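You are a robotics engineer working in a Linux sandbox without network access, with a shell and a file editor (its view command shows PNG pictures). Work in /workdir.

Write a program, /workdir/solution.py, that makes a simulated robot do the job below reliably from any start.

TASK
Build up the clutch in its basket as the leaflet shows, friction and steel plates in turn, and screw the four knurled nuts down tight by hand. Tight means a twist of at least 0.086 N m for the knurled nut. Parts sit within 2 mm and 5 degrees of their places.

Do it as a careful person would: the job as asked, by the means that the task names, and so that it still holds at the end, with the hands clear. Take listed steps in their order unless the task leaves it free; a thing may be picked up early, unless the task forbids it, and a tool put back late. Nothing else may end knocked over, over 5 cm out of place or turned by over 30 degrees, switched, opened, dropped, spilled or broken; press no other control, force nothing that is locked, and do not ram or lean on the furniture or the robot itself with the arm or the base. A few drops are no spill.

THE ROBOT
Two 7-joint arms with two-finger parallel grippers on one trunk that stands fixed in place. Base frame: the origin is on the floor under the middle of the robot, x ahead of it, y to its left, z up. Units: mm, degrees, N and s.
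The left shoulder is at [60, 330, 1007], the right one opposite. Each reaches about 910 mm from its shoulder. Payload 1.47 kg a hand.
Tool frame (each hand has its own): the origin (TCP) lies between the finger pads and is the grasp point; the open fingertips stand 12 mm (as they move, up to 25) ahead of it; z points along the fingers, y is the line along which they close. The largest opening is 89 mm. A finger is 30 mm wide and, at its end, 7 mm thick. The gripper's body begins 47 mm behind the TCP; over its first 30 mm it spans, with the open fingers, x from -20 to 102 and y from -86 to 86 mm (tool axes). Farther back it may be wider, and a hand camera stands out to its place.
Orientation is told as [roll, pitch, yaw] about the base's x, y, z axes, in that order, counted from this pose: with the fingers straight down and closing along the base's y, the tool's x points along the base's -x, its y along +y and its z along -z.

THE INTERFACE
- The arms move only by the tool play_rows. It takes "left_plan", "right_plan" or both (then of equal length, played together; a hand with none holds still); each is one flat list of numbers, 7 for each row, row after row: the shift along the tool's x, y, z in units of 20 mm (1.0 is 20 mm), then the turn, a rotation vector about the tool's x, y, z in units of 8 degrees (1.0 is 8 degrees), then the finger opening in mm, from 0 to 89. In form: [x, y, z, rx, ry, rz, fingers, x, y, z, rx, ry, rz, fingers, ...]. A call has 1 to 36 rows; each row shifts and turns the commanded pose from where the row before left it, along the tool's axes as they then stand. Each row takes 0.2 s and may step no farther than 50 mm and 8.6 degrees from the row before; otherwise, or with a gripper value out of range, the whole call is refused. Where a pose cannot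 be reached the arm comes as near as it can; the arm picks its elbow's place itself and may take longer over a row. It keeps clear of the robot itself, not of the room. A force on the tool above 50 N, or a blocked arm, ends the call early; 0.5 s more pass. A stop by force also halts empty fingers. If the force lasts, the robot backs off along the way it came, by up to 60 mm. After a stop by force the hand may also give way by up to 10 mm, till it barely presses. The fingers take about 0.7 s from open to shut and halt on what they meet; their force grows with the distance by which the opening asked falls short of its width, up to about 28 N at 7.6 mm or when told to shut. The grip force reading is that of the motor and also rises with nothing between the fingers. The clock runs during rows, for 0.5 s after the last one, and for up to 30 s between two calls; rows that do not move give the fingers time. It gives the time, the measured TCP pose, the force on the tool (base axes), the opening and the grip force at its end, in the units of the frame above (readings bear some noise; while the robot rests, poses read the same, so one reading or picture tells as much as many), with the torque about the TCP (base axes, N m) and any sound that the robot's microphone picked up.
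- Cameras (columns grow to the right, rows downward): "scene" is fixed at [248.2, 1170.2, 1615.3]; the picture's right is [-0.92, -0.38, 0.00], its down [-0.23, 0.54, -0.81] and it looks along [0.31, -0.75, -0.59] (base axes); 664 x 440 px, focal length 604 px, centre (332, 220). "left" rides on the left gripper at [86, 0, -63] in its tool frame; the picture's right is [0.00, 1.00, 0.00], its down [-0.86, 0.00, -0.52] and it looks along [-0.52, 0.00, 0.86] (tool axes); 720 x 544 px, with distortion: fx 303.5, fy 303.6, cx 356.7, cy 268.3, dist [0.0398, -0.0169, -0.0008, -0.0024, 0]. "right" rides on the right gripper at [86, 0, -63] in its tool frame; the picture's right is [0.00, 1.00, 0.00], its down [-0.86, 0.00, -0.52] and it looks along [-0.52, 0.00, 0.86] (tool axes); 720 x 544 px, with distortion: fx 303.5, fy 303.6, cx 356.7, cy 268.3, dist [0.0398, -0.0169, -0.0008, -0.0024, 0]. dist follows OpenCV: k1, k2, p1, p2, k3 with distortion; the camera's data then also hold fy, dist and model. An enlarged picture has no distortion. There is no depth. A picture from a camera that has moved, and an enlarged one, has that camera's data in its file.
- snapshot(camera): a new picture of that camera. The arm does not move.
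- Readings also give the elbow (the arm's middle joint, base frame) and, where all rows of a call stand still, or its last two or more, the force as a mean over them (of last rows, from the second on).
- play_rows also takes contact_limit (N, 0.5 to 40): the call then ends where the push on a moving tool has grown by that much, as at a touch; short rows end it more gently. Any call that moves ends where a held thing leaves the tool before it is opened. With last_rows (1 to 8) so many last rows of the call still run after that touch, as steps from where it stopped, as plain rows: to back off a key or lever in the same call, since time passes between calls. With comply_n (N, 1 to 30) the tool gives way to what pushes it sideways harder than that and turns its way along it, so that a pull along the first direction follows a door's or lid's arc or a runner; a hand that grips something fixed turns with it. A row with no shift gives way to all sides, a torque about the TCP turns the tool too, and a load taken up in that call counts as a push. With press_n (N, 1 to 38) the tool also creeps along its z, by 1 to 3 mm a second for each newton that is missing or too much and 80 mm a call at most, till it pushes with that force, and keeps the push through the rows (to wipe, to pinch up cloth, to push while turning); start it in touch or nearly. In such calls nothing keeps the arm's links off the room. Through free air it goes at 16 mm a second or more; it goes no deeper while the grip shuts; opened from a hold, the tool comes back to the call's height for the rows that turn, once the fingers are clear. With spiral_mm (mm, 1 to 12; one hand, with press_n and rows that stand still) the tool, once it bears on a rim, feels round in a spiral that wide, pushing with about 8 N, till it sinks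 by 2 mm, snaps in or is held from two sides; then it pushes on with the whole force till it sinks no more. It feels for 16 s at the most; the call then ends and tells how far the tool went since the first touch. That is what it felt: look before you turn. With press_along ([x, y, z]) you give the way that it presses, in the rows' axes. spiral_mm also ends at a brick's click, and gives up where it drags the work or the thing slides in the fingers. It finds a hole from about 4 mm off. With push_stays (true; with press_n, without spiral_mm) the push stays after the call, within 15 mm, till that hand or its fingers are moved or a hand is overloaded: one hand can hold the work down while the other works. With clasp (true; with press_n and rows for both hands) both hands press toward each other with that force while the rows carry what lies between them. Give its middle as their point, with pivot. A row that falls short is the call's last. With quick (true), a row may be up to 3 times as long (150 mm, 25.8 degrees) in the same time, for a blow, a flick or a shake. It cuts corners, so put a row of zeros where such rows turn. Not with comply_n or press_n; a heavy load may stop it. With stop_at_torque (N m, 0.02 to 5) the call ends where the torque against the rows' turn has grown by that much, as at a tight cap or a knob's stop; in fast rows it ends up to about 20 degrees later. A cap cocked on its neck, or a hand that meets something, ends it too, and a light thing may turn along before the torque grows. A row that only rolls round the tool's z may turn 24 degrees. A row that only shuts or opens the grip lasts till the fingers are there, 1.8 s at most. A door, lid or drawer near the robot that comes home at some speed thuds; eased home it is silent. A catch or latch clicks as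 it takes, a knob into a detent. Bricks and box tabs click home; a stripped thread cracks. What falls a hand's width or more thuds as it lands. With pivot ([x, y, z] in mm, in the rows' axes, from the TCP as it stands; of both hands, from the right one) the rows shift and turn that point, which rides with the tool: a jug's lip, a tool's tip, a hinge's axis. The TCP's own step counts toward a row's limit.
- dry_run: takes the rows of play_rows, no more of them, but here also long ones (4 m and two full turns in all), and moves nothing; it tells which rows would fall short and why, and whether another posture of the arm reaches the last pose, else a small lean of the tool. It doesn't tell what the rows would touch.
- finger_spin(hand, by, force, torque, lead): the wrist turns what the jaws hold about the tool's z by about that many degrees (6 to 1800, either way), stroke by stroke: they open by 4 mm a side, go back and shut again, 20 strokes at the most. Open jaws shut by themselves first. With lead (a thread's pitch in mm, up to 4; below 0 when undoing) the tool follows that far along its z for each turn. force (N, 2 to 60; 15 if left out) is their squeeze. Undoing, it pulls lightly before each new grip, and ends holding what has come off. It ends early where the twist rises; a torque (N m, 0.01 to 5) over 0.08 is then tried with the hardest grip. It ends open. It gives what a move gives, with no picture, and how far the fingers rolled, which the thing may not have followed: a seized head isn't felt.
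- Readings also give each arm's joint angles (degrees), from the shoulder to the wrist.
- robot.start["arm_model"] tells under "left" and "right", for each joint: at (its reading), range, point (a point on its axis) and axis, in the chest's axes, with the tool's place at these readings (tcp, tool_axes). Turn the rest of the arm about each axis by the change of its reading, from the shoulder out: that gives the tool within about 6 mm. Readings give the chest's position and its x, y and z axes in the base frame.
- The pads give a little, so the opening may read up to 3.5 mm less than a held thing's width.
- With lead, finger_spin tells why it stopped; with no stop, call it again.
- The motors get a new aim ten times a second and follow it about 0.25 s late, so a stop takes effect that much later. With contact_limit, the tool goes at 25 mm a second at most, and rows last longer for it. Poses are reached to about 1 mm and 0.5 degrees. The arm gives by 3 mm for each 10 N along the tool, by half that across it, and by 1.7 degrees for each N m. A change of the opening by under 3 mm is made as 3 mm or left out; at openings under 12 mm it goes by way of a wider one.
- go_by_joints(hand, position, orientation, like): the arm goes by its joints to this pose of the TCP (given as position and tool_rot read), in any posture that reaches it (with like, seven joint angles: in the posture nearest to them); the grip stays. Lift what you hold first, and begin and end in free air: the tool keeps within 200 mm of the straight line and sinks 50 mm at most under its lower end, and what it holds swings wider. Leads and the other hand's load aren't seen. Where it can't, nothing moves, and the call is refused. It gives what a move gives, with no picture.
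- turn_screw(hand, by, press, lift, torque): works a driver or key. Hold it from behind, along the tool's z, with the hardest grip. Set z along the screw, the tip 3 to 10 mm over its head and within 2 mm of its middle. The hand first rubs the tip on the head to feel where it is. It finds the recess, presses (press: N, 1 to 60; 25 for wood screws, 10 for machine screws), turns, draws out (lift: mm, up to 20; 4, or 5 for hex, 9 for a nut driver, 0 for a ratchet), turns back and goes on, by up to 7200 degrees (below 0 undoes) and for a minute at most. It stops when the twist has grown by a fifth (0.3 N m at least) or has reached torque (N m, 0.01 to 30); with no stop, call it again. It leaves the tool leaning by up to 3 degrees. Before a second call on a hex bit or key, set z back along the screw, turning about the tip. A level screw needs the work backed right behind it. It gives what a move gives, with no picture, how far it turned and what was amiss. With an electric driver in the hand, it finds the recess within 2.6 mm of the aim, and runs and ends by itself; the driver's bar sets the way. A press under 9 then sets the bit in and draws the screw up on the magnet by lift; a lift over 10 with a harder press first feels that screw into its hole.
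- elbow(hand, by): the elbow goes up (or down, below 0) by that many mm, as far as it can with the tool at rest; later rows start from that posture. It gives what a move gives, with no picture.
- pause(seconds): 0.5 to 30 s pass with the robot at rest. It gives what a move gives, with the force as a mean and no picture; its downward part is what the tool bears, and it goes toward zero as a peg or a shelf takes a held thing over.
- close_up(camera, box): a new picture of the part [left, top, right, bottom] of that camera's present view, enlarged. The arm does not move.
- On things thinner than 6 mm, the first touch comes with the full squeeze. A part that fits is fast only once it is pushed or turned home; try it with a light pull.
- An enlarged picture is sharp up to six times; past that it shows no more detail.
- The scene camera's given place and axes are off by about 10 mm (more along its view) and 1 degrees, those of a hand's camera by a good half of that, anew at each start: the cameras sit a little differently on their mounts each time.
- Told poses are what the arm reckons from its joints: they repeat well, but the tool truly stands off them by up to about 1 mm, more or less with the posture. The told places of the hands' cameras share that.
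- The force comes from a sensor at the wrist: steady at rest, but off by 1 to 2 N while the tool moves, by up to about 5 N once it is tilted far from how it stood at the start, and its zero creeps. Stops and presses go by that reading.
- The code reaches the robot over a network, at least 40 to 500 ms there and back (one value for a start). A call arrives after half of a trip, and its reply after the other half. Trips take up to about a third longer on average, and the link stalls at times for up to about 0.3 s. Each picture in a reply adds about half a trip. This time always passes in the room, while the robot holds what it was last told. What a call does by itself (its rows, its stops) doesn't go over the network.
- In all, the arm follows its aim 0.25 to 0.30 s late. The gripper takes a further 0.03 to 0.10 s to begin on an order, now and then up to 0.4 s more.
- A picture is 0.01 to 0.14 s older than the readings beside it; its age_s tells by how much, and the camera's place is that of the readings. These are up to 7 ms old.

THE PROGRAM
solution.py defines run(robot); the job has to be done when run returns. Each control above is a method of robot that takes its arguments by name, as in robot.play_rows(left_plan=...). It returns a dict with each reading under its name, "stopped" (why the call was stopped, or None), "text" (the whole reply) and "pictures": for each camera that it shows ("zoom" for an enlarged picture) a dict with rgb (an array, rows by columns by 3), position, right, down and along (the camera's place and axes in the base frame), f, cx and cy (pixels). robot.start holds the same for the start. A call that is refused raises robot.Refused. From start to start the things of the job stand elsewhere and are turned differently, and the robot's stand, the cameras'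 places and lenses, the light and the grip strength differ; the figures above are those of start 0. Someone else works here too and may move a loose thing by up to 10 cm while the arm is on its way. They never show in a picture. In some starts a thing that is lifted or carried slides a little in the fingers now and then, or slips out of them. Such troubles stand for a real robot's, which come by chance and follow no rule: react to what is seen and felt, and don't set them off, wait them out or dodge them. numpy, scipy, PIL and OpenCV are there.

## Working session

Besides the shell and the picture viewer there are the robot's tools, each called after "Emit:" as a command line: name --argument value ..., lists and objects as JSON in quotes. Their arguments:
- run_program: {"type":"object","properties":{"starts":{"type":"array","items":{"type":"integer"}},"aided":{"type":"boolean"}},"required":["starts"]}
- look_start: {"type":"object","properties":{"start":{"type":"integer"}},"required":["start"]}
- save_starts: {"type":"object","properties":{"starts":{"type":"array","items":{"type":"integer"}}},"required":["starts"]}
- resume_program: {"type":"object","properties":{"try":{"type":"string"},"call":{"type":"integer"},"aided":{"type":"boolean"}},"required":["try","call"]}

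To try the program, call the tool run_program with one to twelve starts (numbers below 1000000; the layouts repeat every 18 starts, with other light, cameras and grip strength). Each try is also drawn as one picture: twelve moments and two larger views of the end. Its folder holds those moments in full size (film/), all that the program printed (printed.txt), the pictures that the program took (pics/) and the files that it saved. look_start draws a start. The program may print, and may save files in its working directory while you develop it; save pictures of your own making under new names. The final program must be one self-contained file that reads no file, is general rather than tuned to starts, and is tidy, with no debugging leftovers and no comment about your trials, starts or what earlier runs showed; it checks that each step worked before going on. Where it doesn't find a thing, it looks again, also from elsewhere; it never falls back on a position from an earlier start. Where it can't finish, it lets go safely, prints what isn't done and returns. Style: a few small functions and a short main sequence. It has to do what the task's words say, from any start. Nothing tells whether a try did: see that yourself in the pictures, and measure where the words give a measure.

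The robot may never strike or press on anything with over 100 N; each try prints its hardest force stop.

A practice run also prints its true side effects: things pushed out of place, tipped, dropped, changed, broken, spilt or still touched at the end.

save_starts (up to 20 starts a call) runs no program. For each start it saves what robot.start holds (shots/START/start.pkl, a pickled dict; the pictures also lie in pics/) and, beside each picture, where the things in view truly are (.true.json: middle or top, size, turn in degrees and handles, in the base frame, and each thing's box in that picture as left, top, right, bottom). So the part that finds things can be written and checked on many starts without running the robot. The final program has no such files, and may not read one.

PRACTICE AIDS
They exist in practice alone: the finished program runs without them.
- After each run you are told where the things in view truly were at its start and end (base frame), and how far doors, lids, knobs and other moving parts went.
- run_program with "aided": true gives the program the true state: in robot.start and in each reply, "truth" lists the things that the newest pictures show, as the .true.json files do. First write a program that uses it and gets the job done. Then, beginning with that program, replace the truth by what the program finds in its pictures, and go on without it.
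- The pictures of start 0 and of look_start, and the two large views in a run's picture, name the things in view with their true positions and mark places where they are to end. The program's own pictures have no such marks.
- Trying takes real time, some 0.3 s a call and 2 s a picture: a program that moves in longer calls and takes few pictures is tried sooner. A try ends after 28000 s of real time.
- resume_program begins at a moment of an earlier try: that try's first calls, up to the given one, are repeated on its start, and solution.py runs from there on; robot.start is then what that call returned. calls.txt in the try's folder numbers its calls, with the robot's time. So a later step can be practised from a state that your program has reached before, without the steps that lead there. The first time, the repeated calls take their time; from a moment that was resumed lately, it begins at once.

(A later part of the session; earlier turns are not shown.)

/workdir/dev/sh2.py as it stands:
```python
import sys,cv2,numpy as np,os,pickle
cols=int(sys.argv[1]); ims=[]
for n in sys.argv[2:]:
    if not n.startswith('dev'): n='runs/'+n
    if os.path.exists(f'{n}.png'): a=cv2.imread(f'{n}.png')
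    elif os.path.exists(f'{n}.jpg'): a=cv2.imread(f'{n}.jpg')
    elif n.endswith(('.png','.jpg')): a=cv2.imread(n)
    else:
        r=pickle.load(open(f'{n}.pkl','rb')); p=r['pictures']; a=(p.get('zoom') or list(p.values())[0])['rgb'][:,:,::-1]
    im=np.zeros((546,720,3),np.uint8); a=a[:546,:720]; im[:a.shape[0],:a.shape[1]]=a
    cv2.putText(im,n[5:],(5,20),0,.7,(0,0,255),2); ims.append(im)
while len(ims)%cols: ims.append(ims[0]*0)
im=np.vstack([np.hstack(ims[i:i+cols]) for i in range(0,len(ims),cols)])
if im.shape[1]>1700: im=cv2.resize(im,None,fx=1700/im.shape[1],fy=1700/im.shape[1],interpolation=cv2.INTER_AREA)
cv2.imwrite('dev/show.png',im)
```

```bash
cd /workdir; cut -c1-230 runs/023_start1/log.txt
```

```text
[   0    0.0] == finding the parts real 0
[   6   14.4]   spot v1 friction plate [[622, 364, 754], [623, 503, 757], [766, 363, 752], [766, 504, 754]]
[   8   16.9]   spot v2 friction plate [array([622.62, 362.94, 755.57, -22.45,   0.  ])] off [ 0.6  -0.38  1.23] [0.95]
[  10   20.0]   spot v3 friction plate [array([622.18, 358.29, 755.49, -22.4 ,   0.  ])] off [ 1.96 -4.86  1.16] [0.9]
[  12   22.3]   spot v4 friction plate [array([623.05, 357.35, 754.03, -22.53,   0.  ])] off [ 3.12 -5.4  -0.3 ] [0.92]
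[  14   25.4]   spot v5 friction plate [array([625.63, 361.88, 753.66, -22.47,   0.  ])] off [ 3.79 -0.23 -0.68] [0.91]
[  16   28.6]   spot v6 friction plate [array([623.15, 367.19, 753.81, -22.37,   0.  ])] off [-0.53  3.74 -0.52] [0.88]
[  18   31.1]   spot v7 friction plate [array([622.22, 365.81, 756.02, -22.33,   0.  ])] off [-0.86  2.12  1.69] [0.93]
[  20   34.2]   spot v8 friction plate [array([623.67, 361.89, 756.24, -22.43,   0.  ])] off [ 1.97 -0.96  1.91] [0.92]
[  20   34.2]    find_mount [-2.13  5.55  8.12  0.68  0.53 -0.02] [618.36 362.36 748.19 -22.34   0.  ] 0.92
[  23   39.7]   spot v9 steel plate [[639, -193, 751], [683, -60, 751], [820, -105, 749]]
[  25   42.3]   spot v10 steel plate [array([ 639.6 , -193.5 ,  751.88,    2.61,    0.  ])] off [ 0.23 -0.55  0.43] [0.98]
[  27   45.4]   spot v11 steel plate [array([ 640.07, -194.83,  751.9 ,    2.57,    0.  ])] off [ 0.64 -1.9   0.46] [0.86]
[  29   47.7]   spot v12 steel plate [array([ 640.19, -194.87,  751.67,    2.5 ,    0.  ])] off [ 0.76 -1.95  0.23] [0.9]
[  31   50.9]   spot v13 steel plate [array([ 642.13, -193.39,  750.87,    2.49,    0.  ])] off [ 2.77 -0.55 -0.57] [0.78]
[  33   54.0]   spot v14 steel plate [array([ 641.48, -191.44,  751.31,    2.64,    0.  ])] off [ 2.21  1.42 -0.14] [0.89]
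[  35   56.5]   spot v15 steel plate [array([ 641.  , -192.  ,  752.04,    2.6 ,    0.  ])] off [1.7  0.89 0.6 ] [0.89]
[  37   59.5]   spot v16 steel plate [array([ 640.71, -193.67,  752.27,    2.39,    0.  ])] off [ 1.34 -0.77  0.82] [0.88]
[  37   59.5]    find_mount [-0.35  3.67  3.66  0.84 -0.11  0.53] [ 639.16 -192.73  748.17    2.06    0.  ] 0.88
[  39   62.5]   spot v17 basket []
[  39   62.5]   spot v17 hub []
[  39   62.5]   spot v17 friction plate []
[  39   62.5]   spot v17 steel plate [[640, -192, 748], [685, -60, 749], [821, -107, 749]]
[  39   62.5]   spot v17 pressure plate [[776, -239, 749]]
[  39   62.5]   spot v17 spring [[646, 26, 757], [687, 44, 757], [643, 41, 757]]
[  39   62.5]   spot v17 nut [[599, 36, 757]]
[  39   62.5]   spot v17 lifter [[734, -314, 741], [635, -313, 741]]
[  42   71.4]   spot v18 basket []
[  42   71.4]   spot v18 hub [[611, 225, 739]]
[  42   71.4]   spot v18 friction plate [[619, 363, 748], [763, 363, 748], [618, 503, 748], [762, 503, 749]]
[  42   71.4]   spot v18 steel plate [[612, 226, 742]]
[  42   71.4]   spot v18 pressure plate []
[  42   71.4]   spot v18 spring []
[  42   71.4]   spot v18 nut []
[  42   71.4]   spot v18 lifter [[721, 479, 741], [661, 487, 741], [715, 496, 741], [716, 504, 741], [661, 353, 741], [721, 521, 741], [797, 385, 741], [797, 481, 741], [577, 370, 741], [618, 321, 741], [797, 347, 741], [764, 545,
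[  44   79.5]   spot v19 basket [[785, 161, 777]]
[  44   79.5]   spot v19 hub [[610, 225, 741]]
[  44   79.5]   spot v19 friction plate []
[  44   79.5]   spot v19 steel plate [[611, 225, 743], [685, -59, 748]]
[  44   79.5]   spot v19 pressure plate []
[  44   79.5]   spot v19 spring [[679, 125, 757], [683, 85, 757], [687, 45, 757], [643, 41, 757]]
[  44   79.5]   spot v19 nut [[635, 121, 757], [591, 117, 757], [595, 77, 757], [600, 37, 757]]
[  44   79.5]   spot v19 lifter [[683, 85, 741], [639, 81, 741], [613, 222, 741], [608, 220, 741]]
[  44   79.5] == the hub real 99
[  46   87.2]   spot v20 basket [array([785.41, 160.35, 776.25,   0.16,   0.  ])] off [-0.06 -0.43 -0.54] [0.86]
[  48   90.4]   spot v21 hub [array([610.02, 224.56, 738.72,  16.15,   0.  ])] off [-1.14 -0.19 -0.74] [0.83]
[  50   95.6]    l lower [28.0] -> 0.1 [608.9 225.2 791.6 -28.8  11.9] err [ 0.13 -0.03  0.08] F [0.5 0.  0.1] w 74.8 0.0
[  51   97.2]    l jaws [0.0] -> 56.0 [608.9 225.2 791.8 -28.7  11.9] err [ 0.13 -0.03  0.28] F [0.6 0.  0.4] w 56.0 28.1
[  56  102.8]   in_hand v22 hub [785.   160.97 851.75   0.19   0.11] moved(tool) [-0.39 -0.64 -0.51  0.11  0.14] [0.64, 0.51] w 56.0 truth [785.0, 160.0, 882.0] yaw -90.0 tilt 0
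[  57  105.7]    l settle [0.5] -> None [784.5 160.7 863.6 -44.8  11.9] err [ 0.19  0.16 -0.34] F [ 0.3 -0.2 -2.1] w 56.0 27.4
[  58  108.6]    l lower [38.0, 6.0] -> 2.1 [784.7 160.7 828.  -44.8  12. ] err [0.41 0.19 2.09] F [-1.4  0.5  3.1] w 56.0 28.3
[  59  110.6]    l jaws [66.0] -> 66.4 [784.4 160.7 828.  -44.8  11.9] err [0.11 0.19 2.09] F [ 0.2 -0.1  0.3] w 66.4 0.1
[  62  114.8]   spot v23 hub [array([785.56, 160.66, 775.2 ,   0.18,   0.08])] off [ 0.15  0.31 -1.05] [0.86]
[  62  114.8] == plate 1 (friction plate) real 151
[  64  118.1]   spot v24 friction plate [array([618.22, 362.31, 748.39, -22.31,   0.  ])] off [-0.46 -0.42  0.4 ] [0.92]
[  66  122.9]    l lower [22.0] -> -0.3 [615.2 317.2 768.5   0.2   8. ] err [ 0.28  0.2  -0.27] F [0.2 0.1 0. ] w 22.4 0.1
[  67  124.5]    l jaws [0.0] -> 13.6 [615.1 317.3 768.7   0.2   8. ] err [ 0.18  0.3  -0.07] F [0.3 0.1 0.6] w 13.6 27.5
[  72  130.5]   in_hand v25 friction plate [786.32 161.94 851.43 -89.7    0.15] moved(tool) [-0.95 -0.86 -0.68  0.25  0.02] [0.77, 0.77] w 13.6 truth [786.0, 161.0, 853.0] yaw -135.0 tilt 0
[  73  133.0]    l settle [0.8] -> None [742.3 145.2 863.6 -67.1   7.9] err [-0.1   0.2   0.65] F [0.  0.1 0.2] w 13.6 28.3
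[  74  135.4]    l lower [29.1] -> 0.0 [742.  145.1 833.9 -67.2   7.9] err [-0.43  0.11  0.02] F [ 0.3 -0.3  0.1] w 13.6 28.0
[  75  136.8]    l jaws [18.6] -> 18.4 [742.1 145.1 834.2 -67.2   7.9] err [-0.33  0.11  0.32] F [ 0.4 -0.1  0.2] w 18.4 0.0
[  78  141.4]   spot v26 friction plate [array([785.61, 160.6 , 779.55,   0.26,   0.09])] off [ 0.04 -0.06  0.94] [0.83]
[  78  141.4] == plate 2 (steel plate) real 189
[  80  144.3]   spot v27 steel plate [] off  []
[  82  147.8]   spot v28 steel plate [array([684.35, -58.49, 747.99, -11.39,   0.  ])] off [-0.84  1.31 -0.55] [1.0]
[  84  153.1]    l lower [22.0] -> 0.2 [696.4 -17.4 769.7 -17.5   2.2] err [0.19 0.31 0.24] F [0.3 0.1 0.4] w 23.6 0.1
[  85  154.7]    l jaws [0.0] -> 15.6 [696.3  -17.3  769.8  -17.5    2.21] err [0.09 0.41 0.34] F [0.1 0.2 0.6] w 15.6 27.7
[  90  161.8]   in_hand v29 steel plate [785.39 157.37 851.24  86.86   0.13] moved(tool) [-2.83  0.27  0.15  0.21 -3.05] [0.75, 0.75] w 15.6 truth [785.0, 157.0, 854.0] yaw -3.0 tilt 0
[  91  164.3]    l settle [0.8] -> None [742.9  164.8  865.7   86.9    2.01] err [0.36 0.02 0.51] F [0.1 0.1 0.1] w 15.6 27.9
[  92  166.9]    l lower [32.6] -> 0.0 [742.6  164.7  832.6   86.9    2.01] err [ 0.01 -0.03  0.03] F [-0.1  0.   0.1] w 15.6 28.0
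[  93  168.6]    l jaws [20.6] -> 20.8 [742.7  164.7  832.7   86.9    2.01] err [ 0.11 -0.03  0.13] F [-0.1 -0.1  0.5] w 20.8 0.1
[  96  174.2]   spot v30 steel plate [array([784.68, 161.44, 782.27, -13.05,   6.72])] off [-0.88  0.79  0.67] [0.58]
[  96  174.2] !! TROUBLE the steel plate is not seated
[  97  178.0] end real 238
```

```bash
cd /workdir; for s in 2 3 4; do echo "--- $s"; sed -n '/== plate 1/,$p' runs/023_start$s/log.txt | cut -c1-200 | tail -n +2 | grep -v jaws; done; python3 dev/sh2.py 3 023_start1/d030 023_start2/{d025,d026} 023_start3/{d029,d030} 023_start4/d030
```

```text
--- 2
[  64  119.0]   spot v24 friction plate [array([617.3 , 361.46, 748.68,  21.97,   0.  ])] off [-0.45 -0.84  0.04] [0.94]
[  66  123.8]    l lower [22.0] -> 0.0 [613.5 316.8 769.2  -0.4   8. ] err [0.07 0.59 0.04] F [-0.2 -0.2  0. ] w 22.4 0.0
[  72  131.5]   in_hand v25 friction plate [785.11 162.41 851.58 -45.51   0.4 ] moved(tool) [-0.89 -2.04 -0.42  0.18 -0.28] [0.8, 0.8] w 14.1 truth [785.0, 162.0, 854.0] yaw -135.0 tilt 0
[  73  134.1]    l settle [0.8] -> None [739.7 144.9 862.9 -67.6   7.7] err [ 0.12  0.45 -0.13] F [-0.1 -0.2 -0.1] w 14.1 23.4
[  74  136.5]    l lower [28.8] -> -0.2 [740.  145.2 834.  -67.6   7.7] err [ 0.42  0.79 -0.17] F [-0.5 -0.1 -0.1] w 14.1 24.3
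[  78  142.8]   spot v26 friction plate [] off  [0.27]
[  78  142.8] !! TROUBLE the friction plate is not in the clutch
[  79  146.0] end real 187
--- 3
[  64  102.2]   spot v24 friction plate [array([611.75, 370.73, 747.89, -21.41,   0.  ])] off [ 0.11 -0.03  0.28] [0.89]
[  66  106.1]    l lower [22.0] -> -0.1 [608.7 325.9 768.3   1.    8.1] err [-0.52  0.5  -0.06] F [-0.2  0.   0.4] w 22.5 0.0
[  72  113.1]   in_hand v25 friction plate [785.03 161.35 851.51 -90.18   0.64] moved(tool) [-1.45 -0.82 -0.34  0.43 -0.08] [0.78, 0.78] w 14.1 truth [786.0, 162.0, 854.0] yaw -135.0 tilt 1
[  73  114.8]    l settle [0.8] -> None [742.1 144.  862.9 -67.6   7.8] err [0.15 0.38 0.22] F [-0.1 -0.4 -0.1] w 14.1 21.3
[  74  117.0]    l lower [29.1] -> 0.0 [741.9 144.2 833.6 -67.6   7.8] err [-0.04  0.61 -0.03] F [-0.2  0.   0.1] w 14.1 20.8
[  78  122.6]   spot v26 friction plate [array([784.84, 158.84, 779.08,   0.03,   0.13])] off [ 0.04 -0.01  1.48] [0.84]
[  78  122.6] == plate 2 (steel plate) real 172
[  80  124.9]   spot v27 steel plate [] off  []
[  82  127.9]   spot v28 steel plate [array([654.62, -77.14, 747.48,  -2.06,   0.  ])] off [-2.98 -1.3  -0.96] [1.0]
[  84  132.3]    l lower [22.0] -> -0.1 [659.9 -35.  768.8  -7.9   2.1] err [ 0.15 -0.04 -0.12] F [-0.2  0.2  0. ] w 24.0 0.0
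[  90  139.9]   in_hand v29 steel plate [784.56 156.73 850.94  86.65   0.15] moved(tool) [-2.13  0.66 -0.39  0.05 -3.2 ] [0.77, 0.77] w 15.9 truth [784.0, 157.0, 853.0] yaw -3.0 tilt 0
[  92  143.1]    l settle [0.8] -> None [741.6  162.7  863.3   87.7    2.11] err [-0.09  0.37  0.05] F [-0.2 -0.1 -0.4] w 15.9 20.5
[  93  145.4]    l lower [30.9] -> 0.2 [741.9  162.1  832.5   87.7    2.11] err [ 0.24 -0.27  0.17] F [-0.4  0.1 -0.4] w 15.9 20.8
[  97  152.2]   spot v30 steel plate [array([784.  , 160.34, 789.07, -11.74,   2.15])] off [-0.81  1.5   8.47] [0.55]
[  97  152.2] !! TROUBLE the steel plate is not seated
[  98  154.8] end real 215
--- 4
[  64  126.2]   spot v24 friction plate [array([666.66, 366.45, 748.61, -19.26,   0.  ])] off [ 0.01 -0.44  0.01] [0.83]
[  66  131.5]    l lower [22.0] -> -1.0 [665.4 320.6 768.    3.3   8.2] err [-0.38 -0.39 -1.01] F [-0.1  0.1  0.4] w 23.3 0.0
[  72  139.8]   in_hand v25 friction plate [785.93 161.17 851.38 -89.22   0.47] moved(tool) [ 0.19 -0.93  0.12  0.08  0.38] [0.74, 0.74] w 17.8 truth [786.0, 160.0, 853.0] yaw -134.0 tilt 1
[  73  142.7]    l settle [0.8] -> None [740.4  146.4  863.   -67.5    8.71] err [-0.1  -0.13  0.06] F [ 0.1  0.3 -0.1] w 17.8 28.2
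[  74  145.3]    l lower [28.8] -> -0.1 [741.   147.1  834.1  -67.5    8.71] err [ 0.52  0.61 -0.05] F [ 0.2  0.5 -0.2] w 17.8 28.0
[  78  151.8]   spot v26 friction plate [array([785.39, 160.45, 780.18,  -0.02,   0.13])] off [0.16 0.2  1.63] [0.79]
[  78  151.8] == plate 2 (steel plate) real 196
[  80  154.9]   spot v27 steel plate [] off  []
[  82  158.7]   spot v28 steel plate [array([590.51, -79.07, 748.5 ,   9.74,   0.  ])] off [-0.86 -0.18  0.07] [1.0]
[  84  163.9]    l lower [22.0] -> -0.1 [587.3 -37.4 769.9   3.8   2.1] err [ 0.41 -0.66 -0.08] F [-0.1  0.2  0.3] w 22.6 0.0
[  90  172.5]   in_hand v29 steel plate [786.13 157.13 851.32  87.05   0.3 ] moved(tool) [-3.06  0.89 -0.24  0.11 -3.18] [0.52, 0.67] w 15.5 truth [786.0, 156.0, 853.0] yaw -3.0 tilt 0
[  91  175.4]    l settle [0.8] -> None [742.8  165.6  864.5   87.7    1.81] err [ 0.1   0.76 -0.02] F [-0.1  0.2 -0.1] w 15.5 27.9
[  92  178.2]    l lower [31.7] -> -0.2 [742.9  164.8  832.6   87.7    1.81] err [ 0.19 -0.01 -0.19] F [ 0.   0.3 -0.3] w 15.5 27.6
[  96  185.8]   spot v30 steel plate [array([785.41, 161.09, 782.67, -15.25,   3.73])] off [0.18 0.84 1.12] [0.58]
[  96  185.8] !! TROUBLE the steel plate is not seated
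[  97  189.4] end real 244
```

View /workdir/dev/show.png

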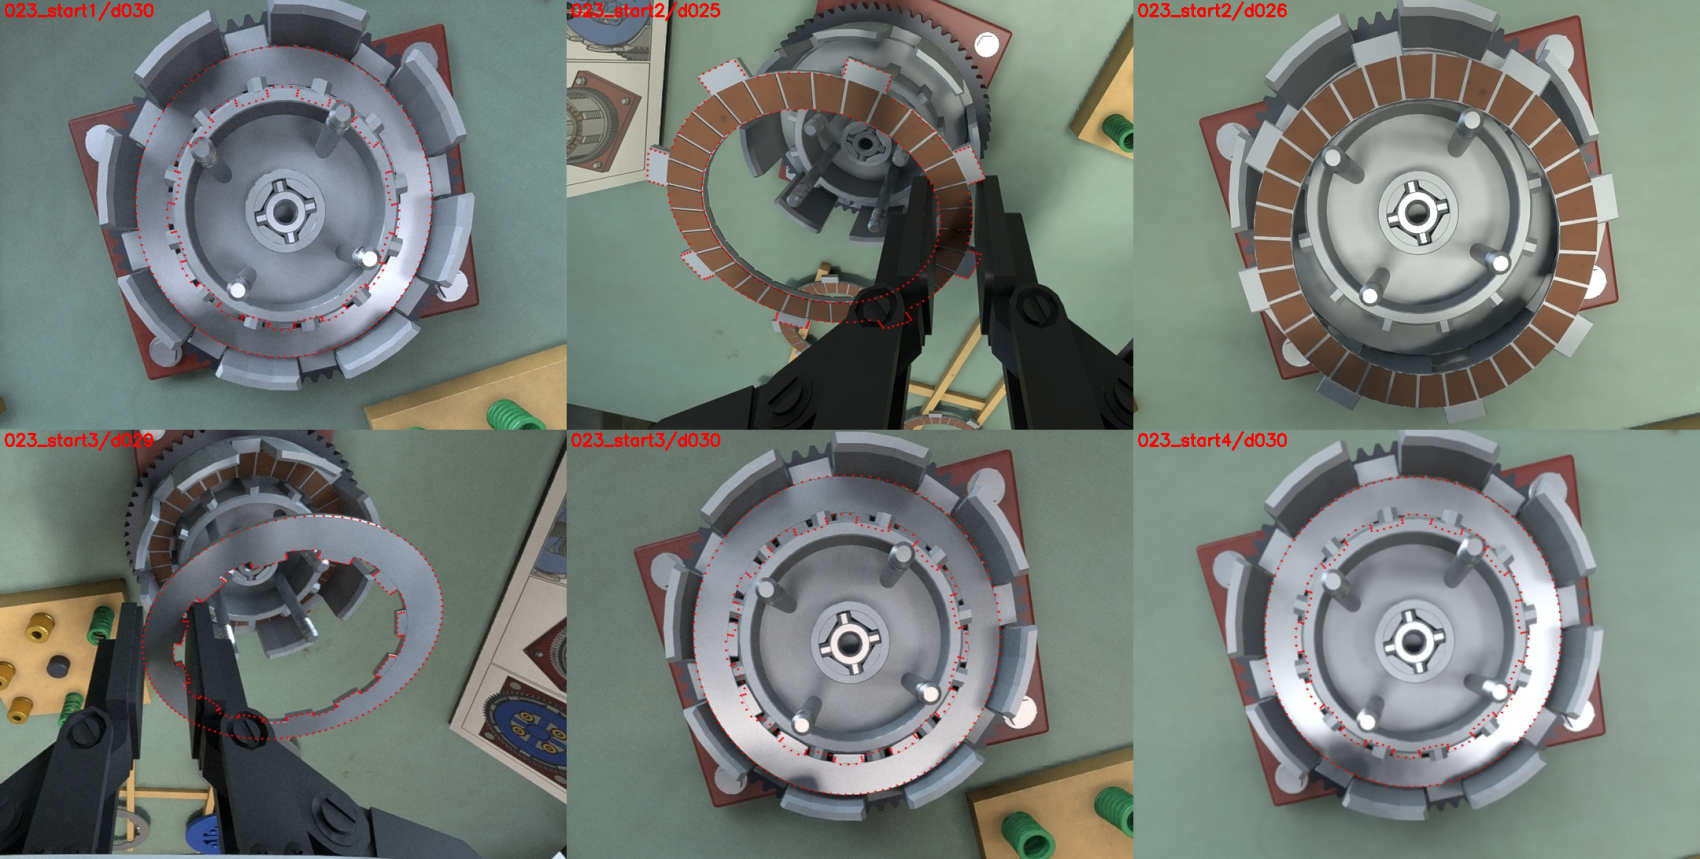

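```bash
cd /workdir; wc -l src/*.py dev/*.py; cat src/a_geo.py; cat src/b_see.py
```

```text
   136 src/a_geo.py
   160 src/b_see.py
   122 src/c_arm.py
   413 src/d_job.py
    42 dev/ba.py
     9 dev/build.py
     9 dev/c1.py
    16 dev/cal1.py
   106 dev/debug.py
    29 dev/dims.py
    10 dev/dims2.py
    52 dev/ef.py
    16 dev/fing.py
    25 dev/geo.py
    27 dev/lay.py
    11 dev/lay2.py
    44 dev/lib0.py
    46 dev/lib1.py
   178 dev/lib2.py
    20 dev/mont.py
    15 dev/o1.py
    22 dev/o2.py
    23 dev/o3.py
    19 dev/o4.py
    11 dev/o5.py
     6 dev/off.py
    40 dev/prof.py
    24 dev/prof2.py
    11 dev/prof3.py
     8 dev/rack.py
    12 dev/sh.py
    15 dev/sh2.py
     8 dev/show.py
    21 dev/t1.py
    19 dev/t10.py
    22 dev/t11.py
    24 dev/t2.py
     8 dev/t3.py
    13 dev/t4.py
    40 dev/t5.py
    16 dev/t6.py
    13 dev/t7.py
    13 dev/t8.py
    12 dev/t9.py
  1886 total
"""Build up a motorcycle clutch in its basket and screw its four knurled nuts down.

The parts are found by fitting models of their edges to the hand cameras' pictures.
Poses are 4x4 matrices in the base frame, in mm and degrees.  A part's origin is the
middle of its underside.
"""
from dataclasses import dataclass

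import cv2
import numpy as np
from numpy.linalg import inv, norm
from scipy.ndimage import maximum_filter
from scipy.optimize import least_squares
from scipy.spatial.transform import Rotation


class Trouble(Exception):
    """A step did not work."""


# ---------------------------------------------------------------- poses

def shift(x=0., y=0., z=0., rx=0., ry=0., rz=0.):
    """The pose with this place and rotation vector."""
    pose = np.eye(4)
    pose[:3, :3] = Rotation.from_rotvec([rx, ry, rz], degrees=True).as_matrix()
    pose[:3, 3] = x, y, z
    return pose


def between(a, b):
    """The six numbers of the shift that leads from pose a to pose b."""
    step = inv(a) @ b
    return np.r_[step[:3, 3], Rotation.from_matrix(step[:3, :3]).as_rotvec(degrees=True)]


def raised(pose, height):
    return shift(z=height) @ pose


def yaw_of(pose):
    return np.degrees(np.arctan2(pose[1, 0], pose[0, 0]))


def tilt_of(pose):
    return np.degrees(np.arccos(np.clip(pose[2, 2], -1, 1)))


def apart(a, b):
    """The level distance between two poses."""
    return norm(a[:2, 3] - b[:2, 3])


def wrap(angle, period=360.):
    return (angle + period / 2) % period - period / 2


def hand_pose(point, heading, lean, ahead=0.):
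    """Fingers down and leaning toward the heading, with the point that far ahead of the TCP."""
    return shift(*point, rz=heading) @ shift(ry=-lean) @ shift(rx=180) @ shift(z=-ahead)


# ---------------------------------------------------------------- the parts' edges
# An edge model has one row for each sample: a point and the edge's direction there.

def arc(radius, z, count, start=0, end=360, x=0):
    a = np.radians(start + (np.arange(count) + .5) * (end - start) / count)
    return np.c_[x + radius * np.cos(a), radius * np.sin(a), z + 0 * a, -np.sin(a), np.cos(a), 0 * a]


def line(p, q, count):
    way = np.subtract(q, p)
    return np.c_[p + np.outer((np.arange(count) + .5) / count, way), np.tile(way / norm(way), (count, 1))]


def tooth(root, tip, half, z, count):
    return np.vstack([line((tip, -.85 * half, z), (tip, .85 * half, z), count + 1)]
                     + [line((root, y, z), (tip, y, z), count) for y in (half, -half)])


def placed(edges, pose):
    return np.c_[edges[:, :3] @ pose[:3, :3].T + pose[:3, 3], edges[:, 3:] @ pose[:3, :3].T]


def around(count, *edges, start=0):
    return np.vstack([placed(np.vstack(edges), shift(rz=start + 360 * i / count)) for i in range(count)])


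@dataclass(eq=False)
class Part:
    name: str
    edges: np.ndarray
    period: float       # the turn after which it looks the same; 0 if it is round
    colour: tuple       # ranges of hue and saturation
    face: tuple         # radius and height of a ring on it that has this colour
    rest: float         # how high above the bench it is laid out
    width: float = 0    # where it is gripped

    @property
    def radius(self):
        return norm(self.edges[:, :2], axis=1).max()

    @property
    def middle(self):
        return np.r_[0, 0, self.edges[:, 2].mean(), 1]


GREY, DARK = (0, 360, 0, .3), (0, 360, 0, .42)
BROWN, BRASS, GREEN, BLUE = (3, 34, .17, .8), (28, 60, .4, 1), (65, 170, .13, 1), (195, 250, .3, 1)
RAILS, BOARD = 9, 18                  # the tops of the plates' racks and of the small parts' board
RIM, KNOB, STUD_TOP = 30, 43.5, 58    # heights in the clutch, from the basket's floor

BASKET = Part('basket', np.vstack([
    around(8, arc(54.1, RIM, 8, 11, 34), arc(56.9, RIM, 8, 11, 34), arc(52.6, 28, 8, 11, 34),
           *[line((52.8, y, z), (55.8, y, z), 4) for y, z in ((9, RIM), (-9, RIM), (7.5, 28), (-7.5, 28))]),
    arc(3.15, 20.2, 20), around(4, arc(7, 20.2, 5, 20, 70), tooth(7.2, 9.5, .9, 20.2, 3))]), 90, GREY, (25, 0), 37)
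HUB = Part('hub', np.vstack([
    arc(51, 3.3, 100), arc(32.05, 21.4, 80), arc(12.9, 21, 40),
    around(12, arc(35.6, 21.4, 4, 7, 23), tooth(36, 39.55, 1.25, 21.4, 2)),
    around(4, arc(1.9, STUD_TOP, 12, x=25.1), start=45)]), 90, GREY, (34, 21.4), 0, 56)
FRICTION = Part('friction plate', around(
    8, arc(40.6, 3, 12, 0, 45), arc(51.55, 3, 8, 9, 36), tooth(52, 57.55, 6.35, 3, 4)), 45, BROWN, (46, 3), RAILS, 15)
STEEL = Part('steel plate', around(
    12, arc(50.9, 2, 10, 0, 30), arc(40, 2, 3, -6, 6),
    placed(tooth(39.3, 36.9, 5.25, 2, 3), shift(rz=15))), 30, GREY, (46, 2), RAILS, 16)
PRESSURE = Part('pressure plate', np.vstack([
    arc(50.6, 4.4, 100), arc(11.5, 22, 40), around(4, arc(31.1, 4.4, 6, 11, 30), arc(31.1, 4.4, 6, 60, 79)),
    around(4, arc(4.7, 5, 16, x=25.1), arc(8.5, 5, 20, x=25.1), start=45)]), 90, BLUE, (42, 4.4), RAILS, 25)
# A round part is fitted with its x toward the camera, on which side its lower edges show.
LIFTER = Part('lifter', np.vstack([
    arc(8, 23.6, 40), arc(8, 16, 12, -55, 55), arc(2.7, 0, 6, -55, 55)]), 0, DARK, (4, 25), BOARD - 15.7, 16)
SPRING = Part('spring', np.vstack([
    arc(7.22, 24, 40), arc(5, 24, 28), arc(7.22, 0, 14, -55, 55)]), 0, GREEN, (6.1, 24), BOARD, 14.5)
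NUT = Part('nut', np.vstack([
    arc(7.85, 13.6, 40), arc(3.2, 14, 24), arc(8.45, .2, 14, -55, 55)]), 0, BRASS, (5.5, 14), BOARD, 16)
STUD = Part('stud', np.vstack([arc(1.9, 0, 16), arc(3, -1.1, 24)]), 0, (0, 360, 0, 1), (1, 0), 0)


# ---------------------------------------------------------------- seeing

# How far a fit may depart from its guess: x, y, z and the turns about them.
RESTING = (5, 5, .02, .01, .01, 5)
LEVEL = (5, 5, 5, .01, .01, 5)
FREE = (5, 5, 5, 5, 5, 5)


class View:
    """An enlarged picture and the pose of the camera that took it."""

    def __init__(self, picture, mount):
        u, _, vt = np.linalg.svd(np.column_stack([picture[axis] for axis in ('right', 'down', 'along')]))
        self.told = shift(*picture['position'])
        self.told[:3, :3] = u @ vt
        self.pose = self.told @ mount
        self.focal, self.centre = picture['f'], np.array([picture['cx'], picture['cy']])
        self.rgb = picture['rgb']
        self.image = cv2.GaussianBlur(16 * np.sqrt(self.rgb.astype(np.float32)), (0, 0), .8)

    def pixels(self, points):
        q = (points - self.pose[:3, 3]) @ self.pose[:3, :3]
        return self.centre + self.focal * q[..., :2] / np.maximum(q[..., 2:], 1)

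    def sample(self, pixels):
        at = pixels.astype(np.float32)
        return cv2.remap(self.image, at[..., 0], at[..., 1], cv2.INTER_LINEAR, borderMode=cv2.BORDER_REPLICATE)

    def shows(self, pixels):
        return ((pixels > 3) & (pixels < np.array(self.image.shape[1::-1]) - 4)).all(-1)

    def from_above(self, pose, half, step):
        """The square round a pose in its own plane, as if seen from straight above."""
        span = np.arange(-half, half + 1) * step
        pixels = self.pixels(pose[:3, 3] + span[:, None, None] * pose[:3, 1] + span[:, None] * pose[:3, 0])
        return self.sample(pixels), self.shows(pixels)

    def nearest_edges(self, edges, reach):
        """For each sample: the pixel of the edge within reach, the edge's normal and its weight."""
        at = self.pixels(edges[:, :3])
        along = self.pixels(edges[:, :3] + .1 * edges[:, 3:]) - at
        along /= norm(along, axis=1, keepdims=True) + 1e-9
        normal = along @ [[0, 1], [-1, 0]]
        offsets = np.arange(-reach - 2, reach + 2.1, .5)
        across = at[:, None] + offsets[:, None] * normal[:, None]
        profile = np.mean([self.sample(across + k * along[:, None]) for k in (-2, 0, 2)], axis=0)
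        slope = norm(profile[:, 2:] - profile[:, :-2], axis=-1)
        before, here, after, offsets = slope[:, :-2], slope[:, 1:-1], slope[:, 2:], offsets[2:-2]
        merit = (here >= after) * (here > before) * here / (here + 10) * np.exp(-(offsets / reach) ** 2)
        best = np.arange(len(at)), merit.argmax(1)
        bend = np.minimum(before[best] - 2 * here[best] + after[best], -1e-6)
        offset = offsets[best[1]] + np.clip((before[best] - after[best]) / bend / 4, -.25, .25)
        weight = self.shows(at) * (merit[best] > 0) * np.clip((here[best] - 2) / 8, 0, 1)
        return at + offset[:, None] * normal, normal, weight

    def has_colour(self, part, pose):
        ring = self.pixels(placed(arc(*part.face, 60), pose)[None, :, :3])
        rgb = np.median((self.sample(ring)[0] / 16) ** 2, axis=0)
        hue, saturation, _ = cv2.cvtColor(rgb[None, None] / 255, cv2.COLOR_RGB2HSV)[0, 0]
        return part.colour[0] <= hue <= part.colour[1] and part.colour[2] <= saturation <= part.colour[3]

    def clutter(self, pose, half):
        """From above, at 1 mm a pixel: 0 where the bench is bare, 1 where something less green lies on it."""
        image, _ = self.from_above(pose, half, 1.)
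        redness = np.log((image[..., 0] + 8) / (image[..., 1] + 8))
        return np.clip((redness - np.median(redness)) / .05 - .7, 0, 1)

    def facing(self, pose):
        """The pose turned about its z until its x points toward the camera."""
        x, y = (inv(pose) @ self.pose)[:2, 3]
        return pose @ shift(rz=np.degrees(np.arctan2(y, x)))


def solve(model, spread, reaches):
    """The numbers x for which the (view, edges) pairs of model(x) match, and the share that does."""
    x, stiffness = np.zeros(len(spread)), np.diag(1 / np.square(spread))

    def misses(x):
        return np.concatenate([((view.pixels(edges[:, :3]) - pixel) * normal).sum(1)
                               for (view, edges), (pixel, normal, _) in zip(model(x), seen)])

    for reach in reaches:
        seen = [view.nearest_edges(edges, reach) for view, edges in model(x)]
        weight, miss, step = np.concatenate([s[2] for s in seen]), misses(x), np.zeros(len(x))
        slope = np.column_stack([(misses(x + 1e-3 * e) - miss) / 1e-3 for e in np.eye(len(x))])
        for _ in range(6):
            weighted = slope.T * weight / (1 + ((miss + slope @ step) / (reach / 4)) ** 2)
            step = -np.linalg.solve(weighted @ slope + stiffness, weighted @ miss + stiffness @ x)
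        x = x + step
    return x, np.mean((abs(misses(x)) < 1.2) * weight)


def fit(view, part, guess, spread):
    """The pose near the guess at which the part's edges match the view, and how well they do."""
    if not part.period:
        guess, spread = view.facing(guess), (*spread[:5], .01)
    x, score = solve(lambda x: [(view, placed(part.edges, guess @ shift(*x)))], spread, (10, 7, 5, 4, 3, 2, 2))
    return guess @ shift(*x), score


def edge_field(image, shown):
    """Each pixel's edge direction, as cosine and sine of twice its angle, weak where it is faint."""
    image = cv2.GaussianBlur(image, (0, 0), .7)
    dx, dy = cv2.Sobel(image, -1, 1, 0), cv2.Sobel(image, -1, 0, 1)
    field = np.dstack([(dy * dy - dx * dx).sum(2), -2 * (dx * dy).sum(2)])
    field *= (shown / ((dx * dx + dy * dy).sum(2) + 1200))[..., None]
    return cv2.GaussianBlur(field, (0, 0), .8)


def likely_poses(view, part, guess, reach):
    """The best few places and turns within reach of the guess, in its plane, for the part's edges."""
    step = max(part.radius / 50, min(.3, reach / 40))
    size, span = int(part.radius / step) + 2, int(reach / step) + 1
    levels = 4 * np.round(part.edges[:, 2] / 4)
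    turns = np.arange(0, part.period or 1, 3)
    match = 0
    for level in np.unique(levels) if part.period else [levels.max()]:
        edges = part.edges[levels == level]
        field = edge_field(*view.from_above(guess @ shift(z=edges[:, 2].mean()), size + span, step))
        stencils = np.zeros((len(turns), 2 * size + 1, 2 * size + 1, 2), np.float32)
        for stencil, turn in zip(stencils, turns):
            x, y, _, dx, dy, _ = placed(edges, shift(rz=turn)).T
            cells = tuple(np.round(np.array([y, x]) / step).astype(int) + size)
            np.add.at(stencil, cells, np.c_[dx * dx - dy * dy, 2 * dx * dy] / len(part.edges))
        match = match + np.array([cv2.matchTemplate(field, stencil, cv2.TM_CCORR) for stencil in stencils])
    best = match.max(0)
    rows, columns = np.nonzero((best == maximum_filter(best, size)) & (best > .15))
    return [guess @ shift((c - span) * step, (r - span) * step, rz=wrap(turns[match[:, r, c].argmax()], part.period or 1))
            for _, r, c in sorted(zip(-best[rows, columns], rows, columns))[:16]]


def spot(view, part, guess, reach, spread=LEVEL, least=.4):
    """All poses within reach of the guess at which the view shows the part, the nearest first."""
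    fits = [fit(view, part, pose, spread) for pose in likely_poses(view, part, guess, reach)]
    poses = [pose for pose, score in fits if score > least and view.has_colour(part, pose)]
    return sorted(poses, key=lambda pose: apart(pose, guess))


def find_mount(views, poses, part):
    """The camera's true pose relative to its told one, from several views of one part."""
    in_camera = [inv(view.pose) @ pose for view, pose in zip(views, poses)]
    leeway = np.array([6, 6, 6, .7, .7, .7])

    def scatter(x):
        places = np.array([(view.told @ shift(*x) @ seen)[:3, 3] for view, seen in zip(views, in_camera)])
        return np.r_[(places - places.mean(0)).ravel() / .3, x / leeway]

    mount = shift(*least_squares(scatter, np.zeros(6), loss='soft_l1').x)
    pose = views[-1].told @ mount @ in_camera[-1]
    pose = shift(*pose[:3, 3], rz=yaw_of(pose))

    def model(x):
        for view in views:
            view.pose = view.told @ mount @ shift(*x[:6])
        return [(view, placed(part.edges, pose @ shift(*x[6:]))) for view in views]

    x, score = solve(model, (*leeway, *LEVEL), (8, 6, 4, 3, 2, 2))
    return mount @ shift(*x[:6]), pose @ shift(*x[6:]), score
```

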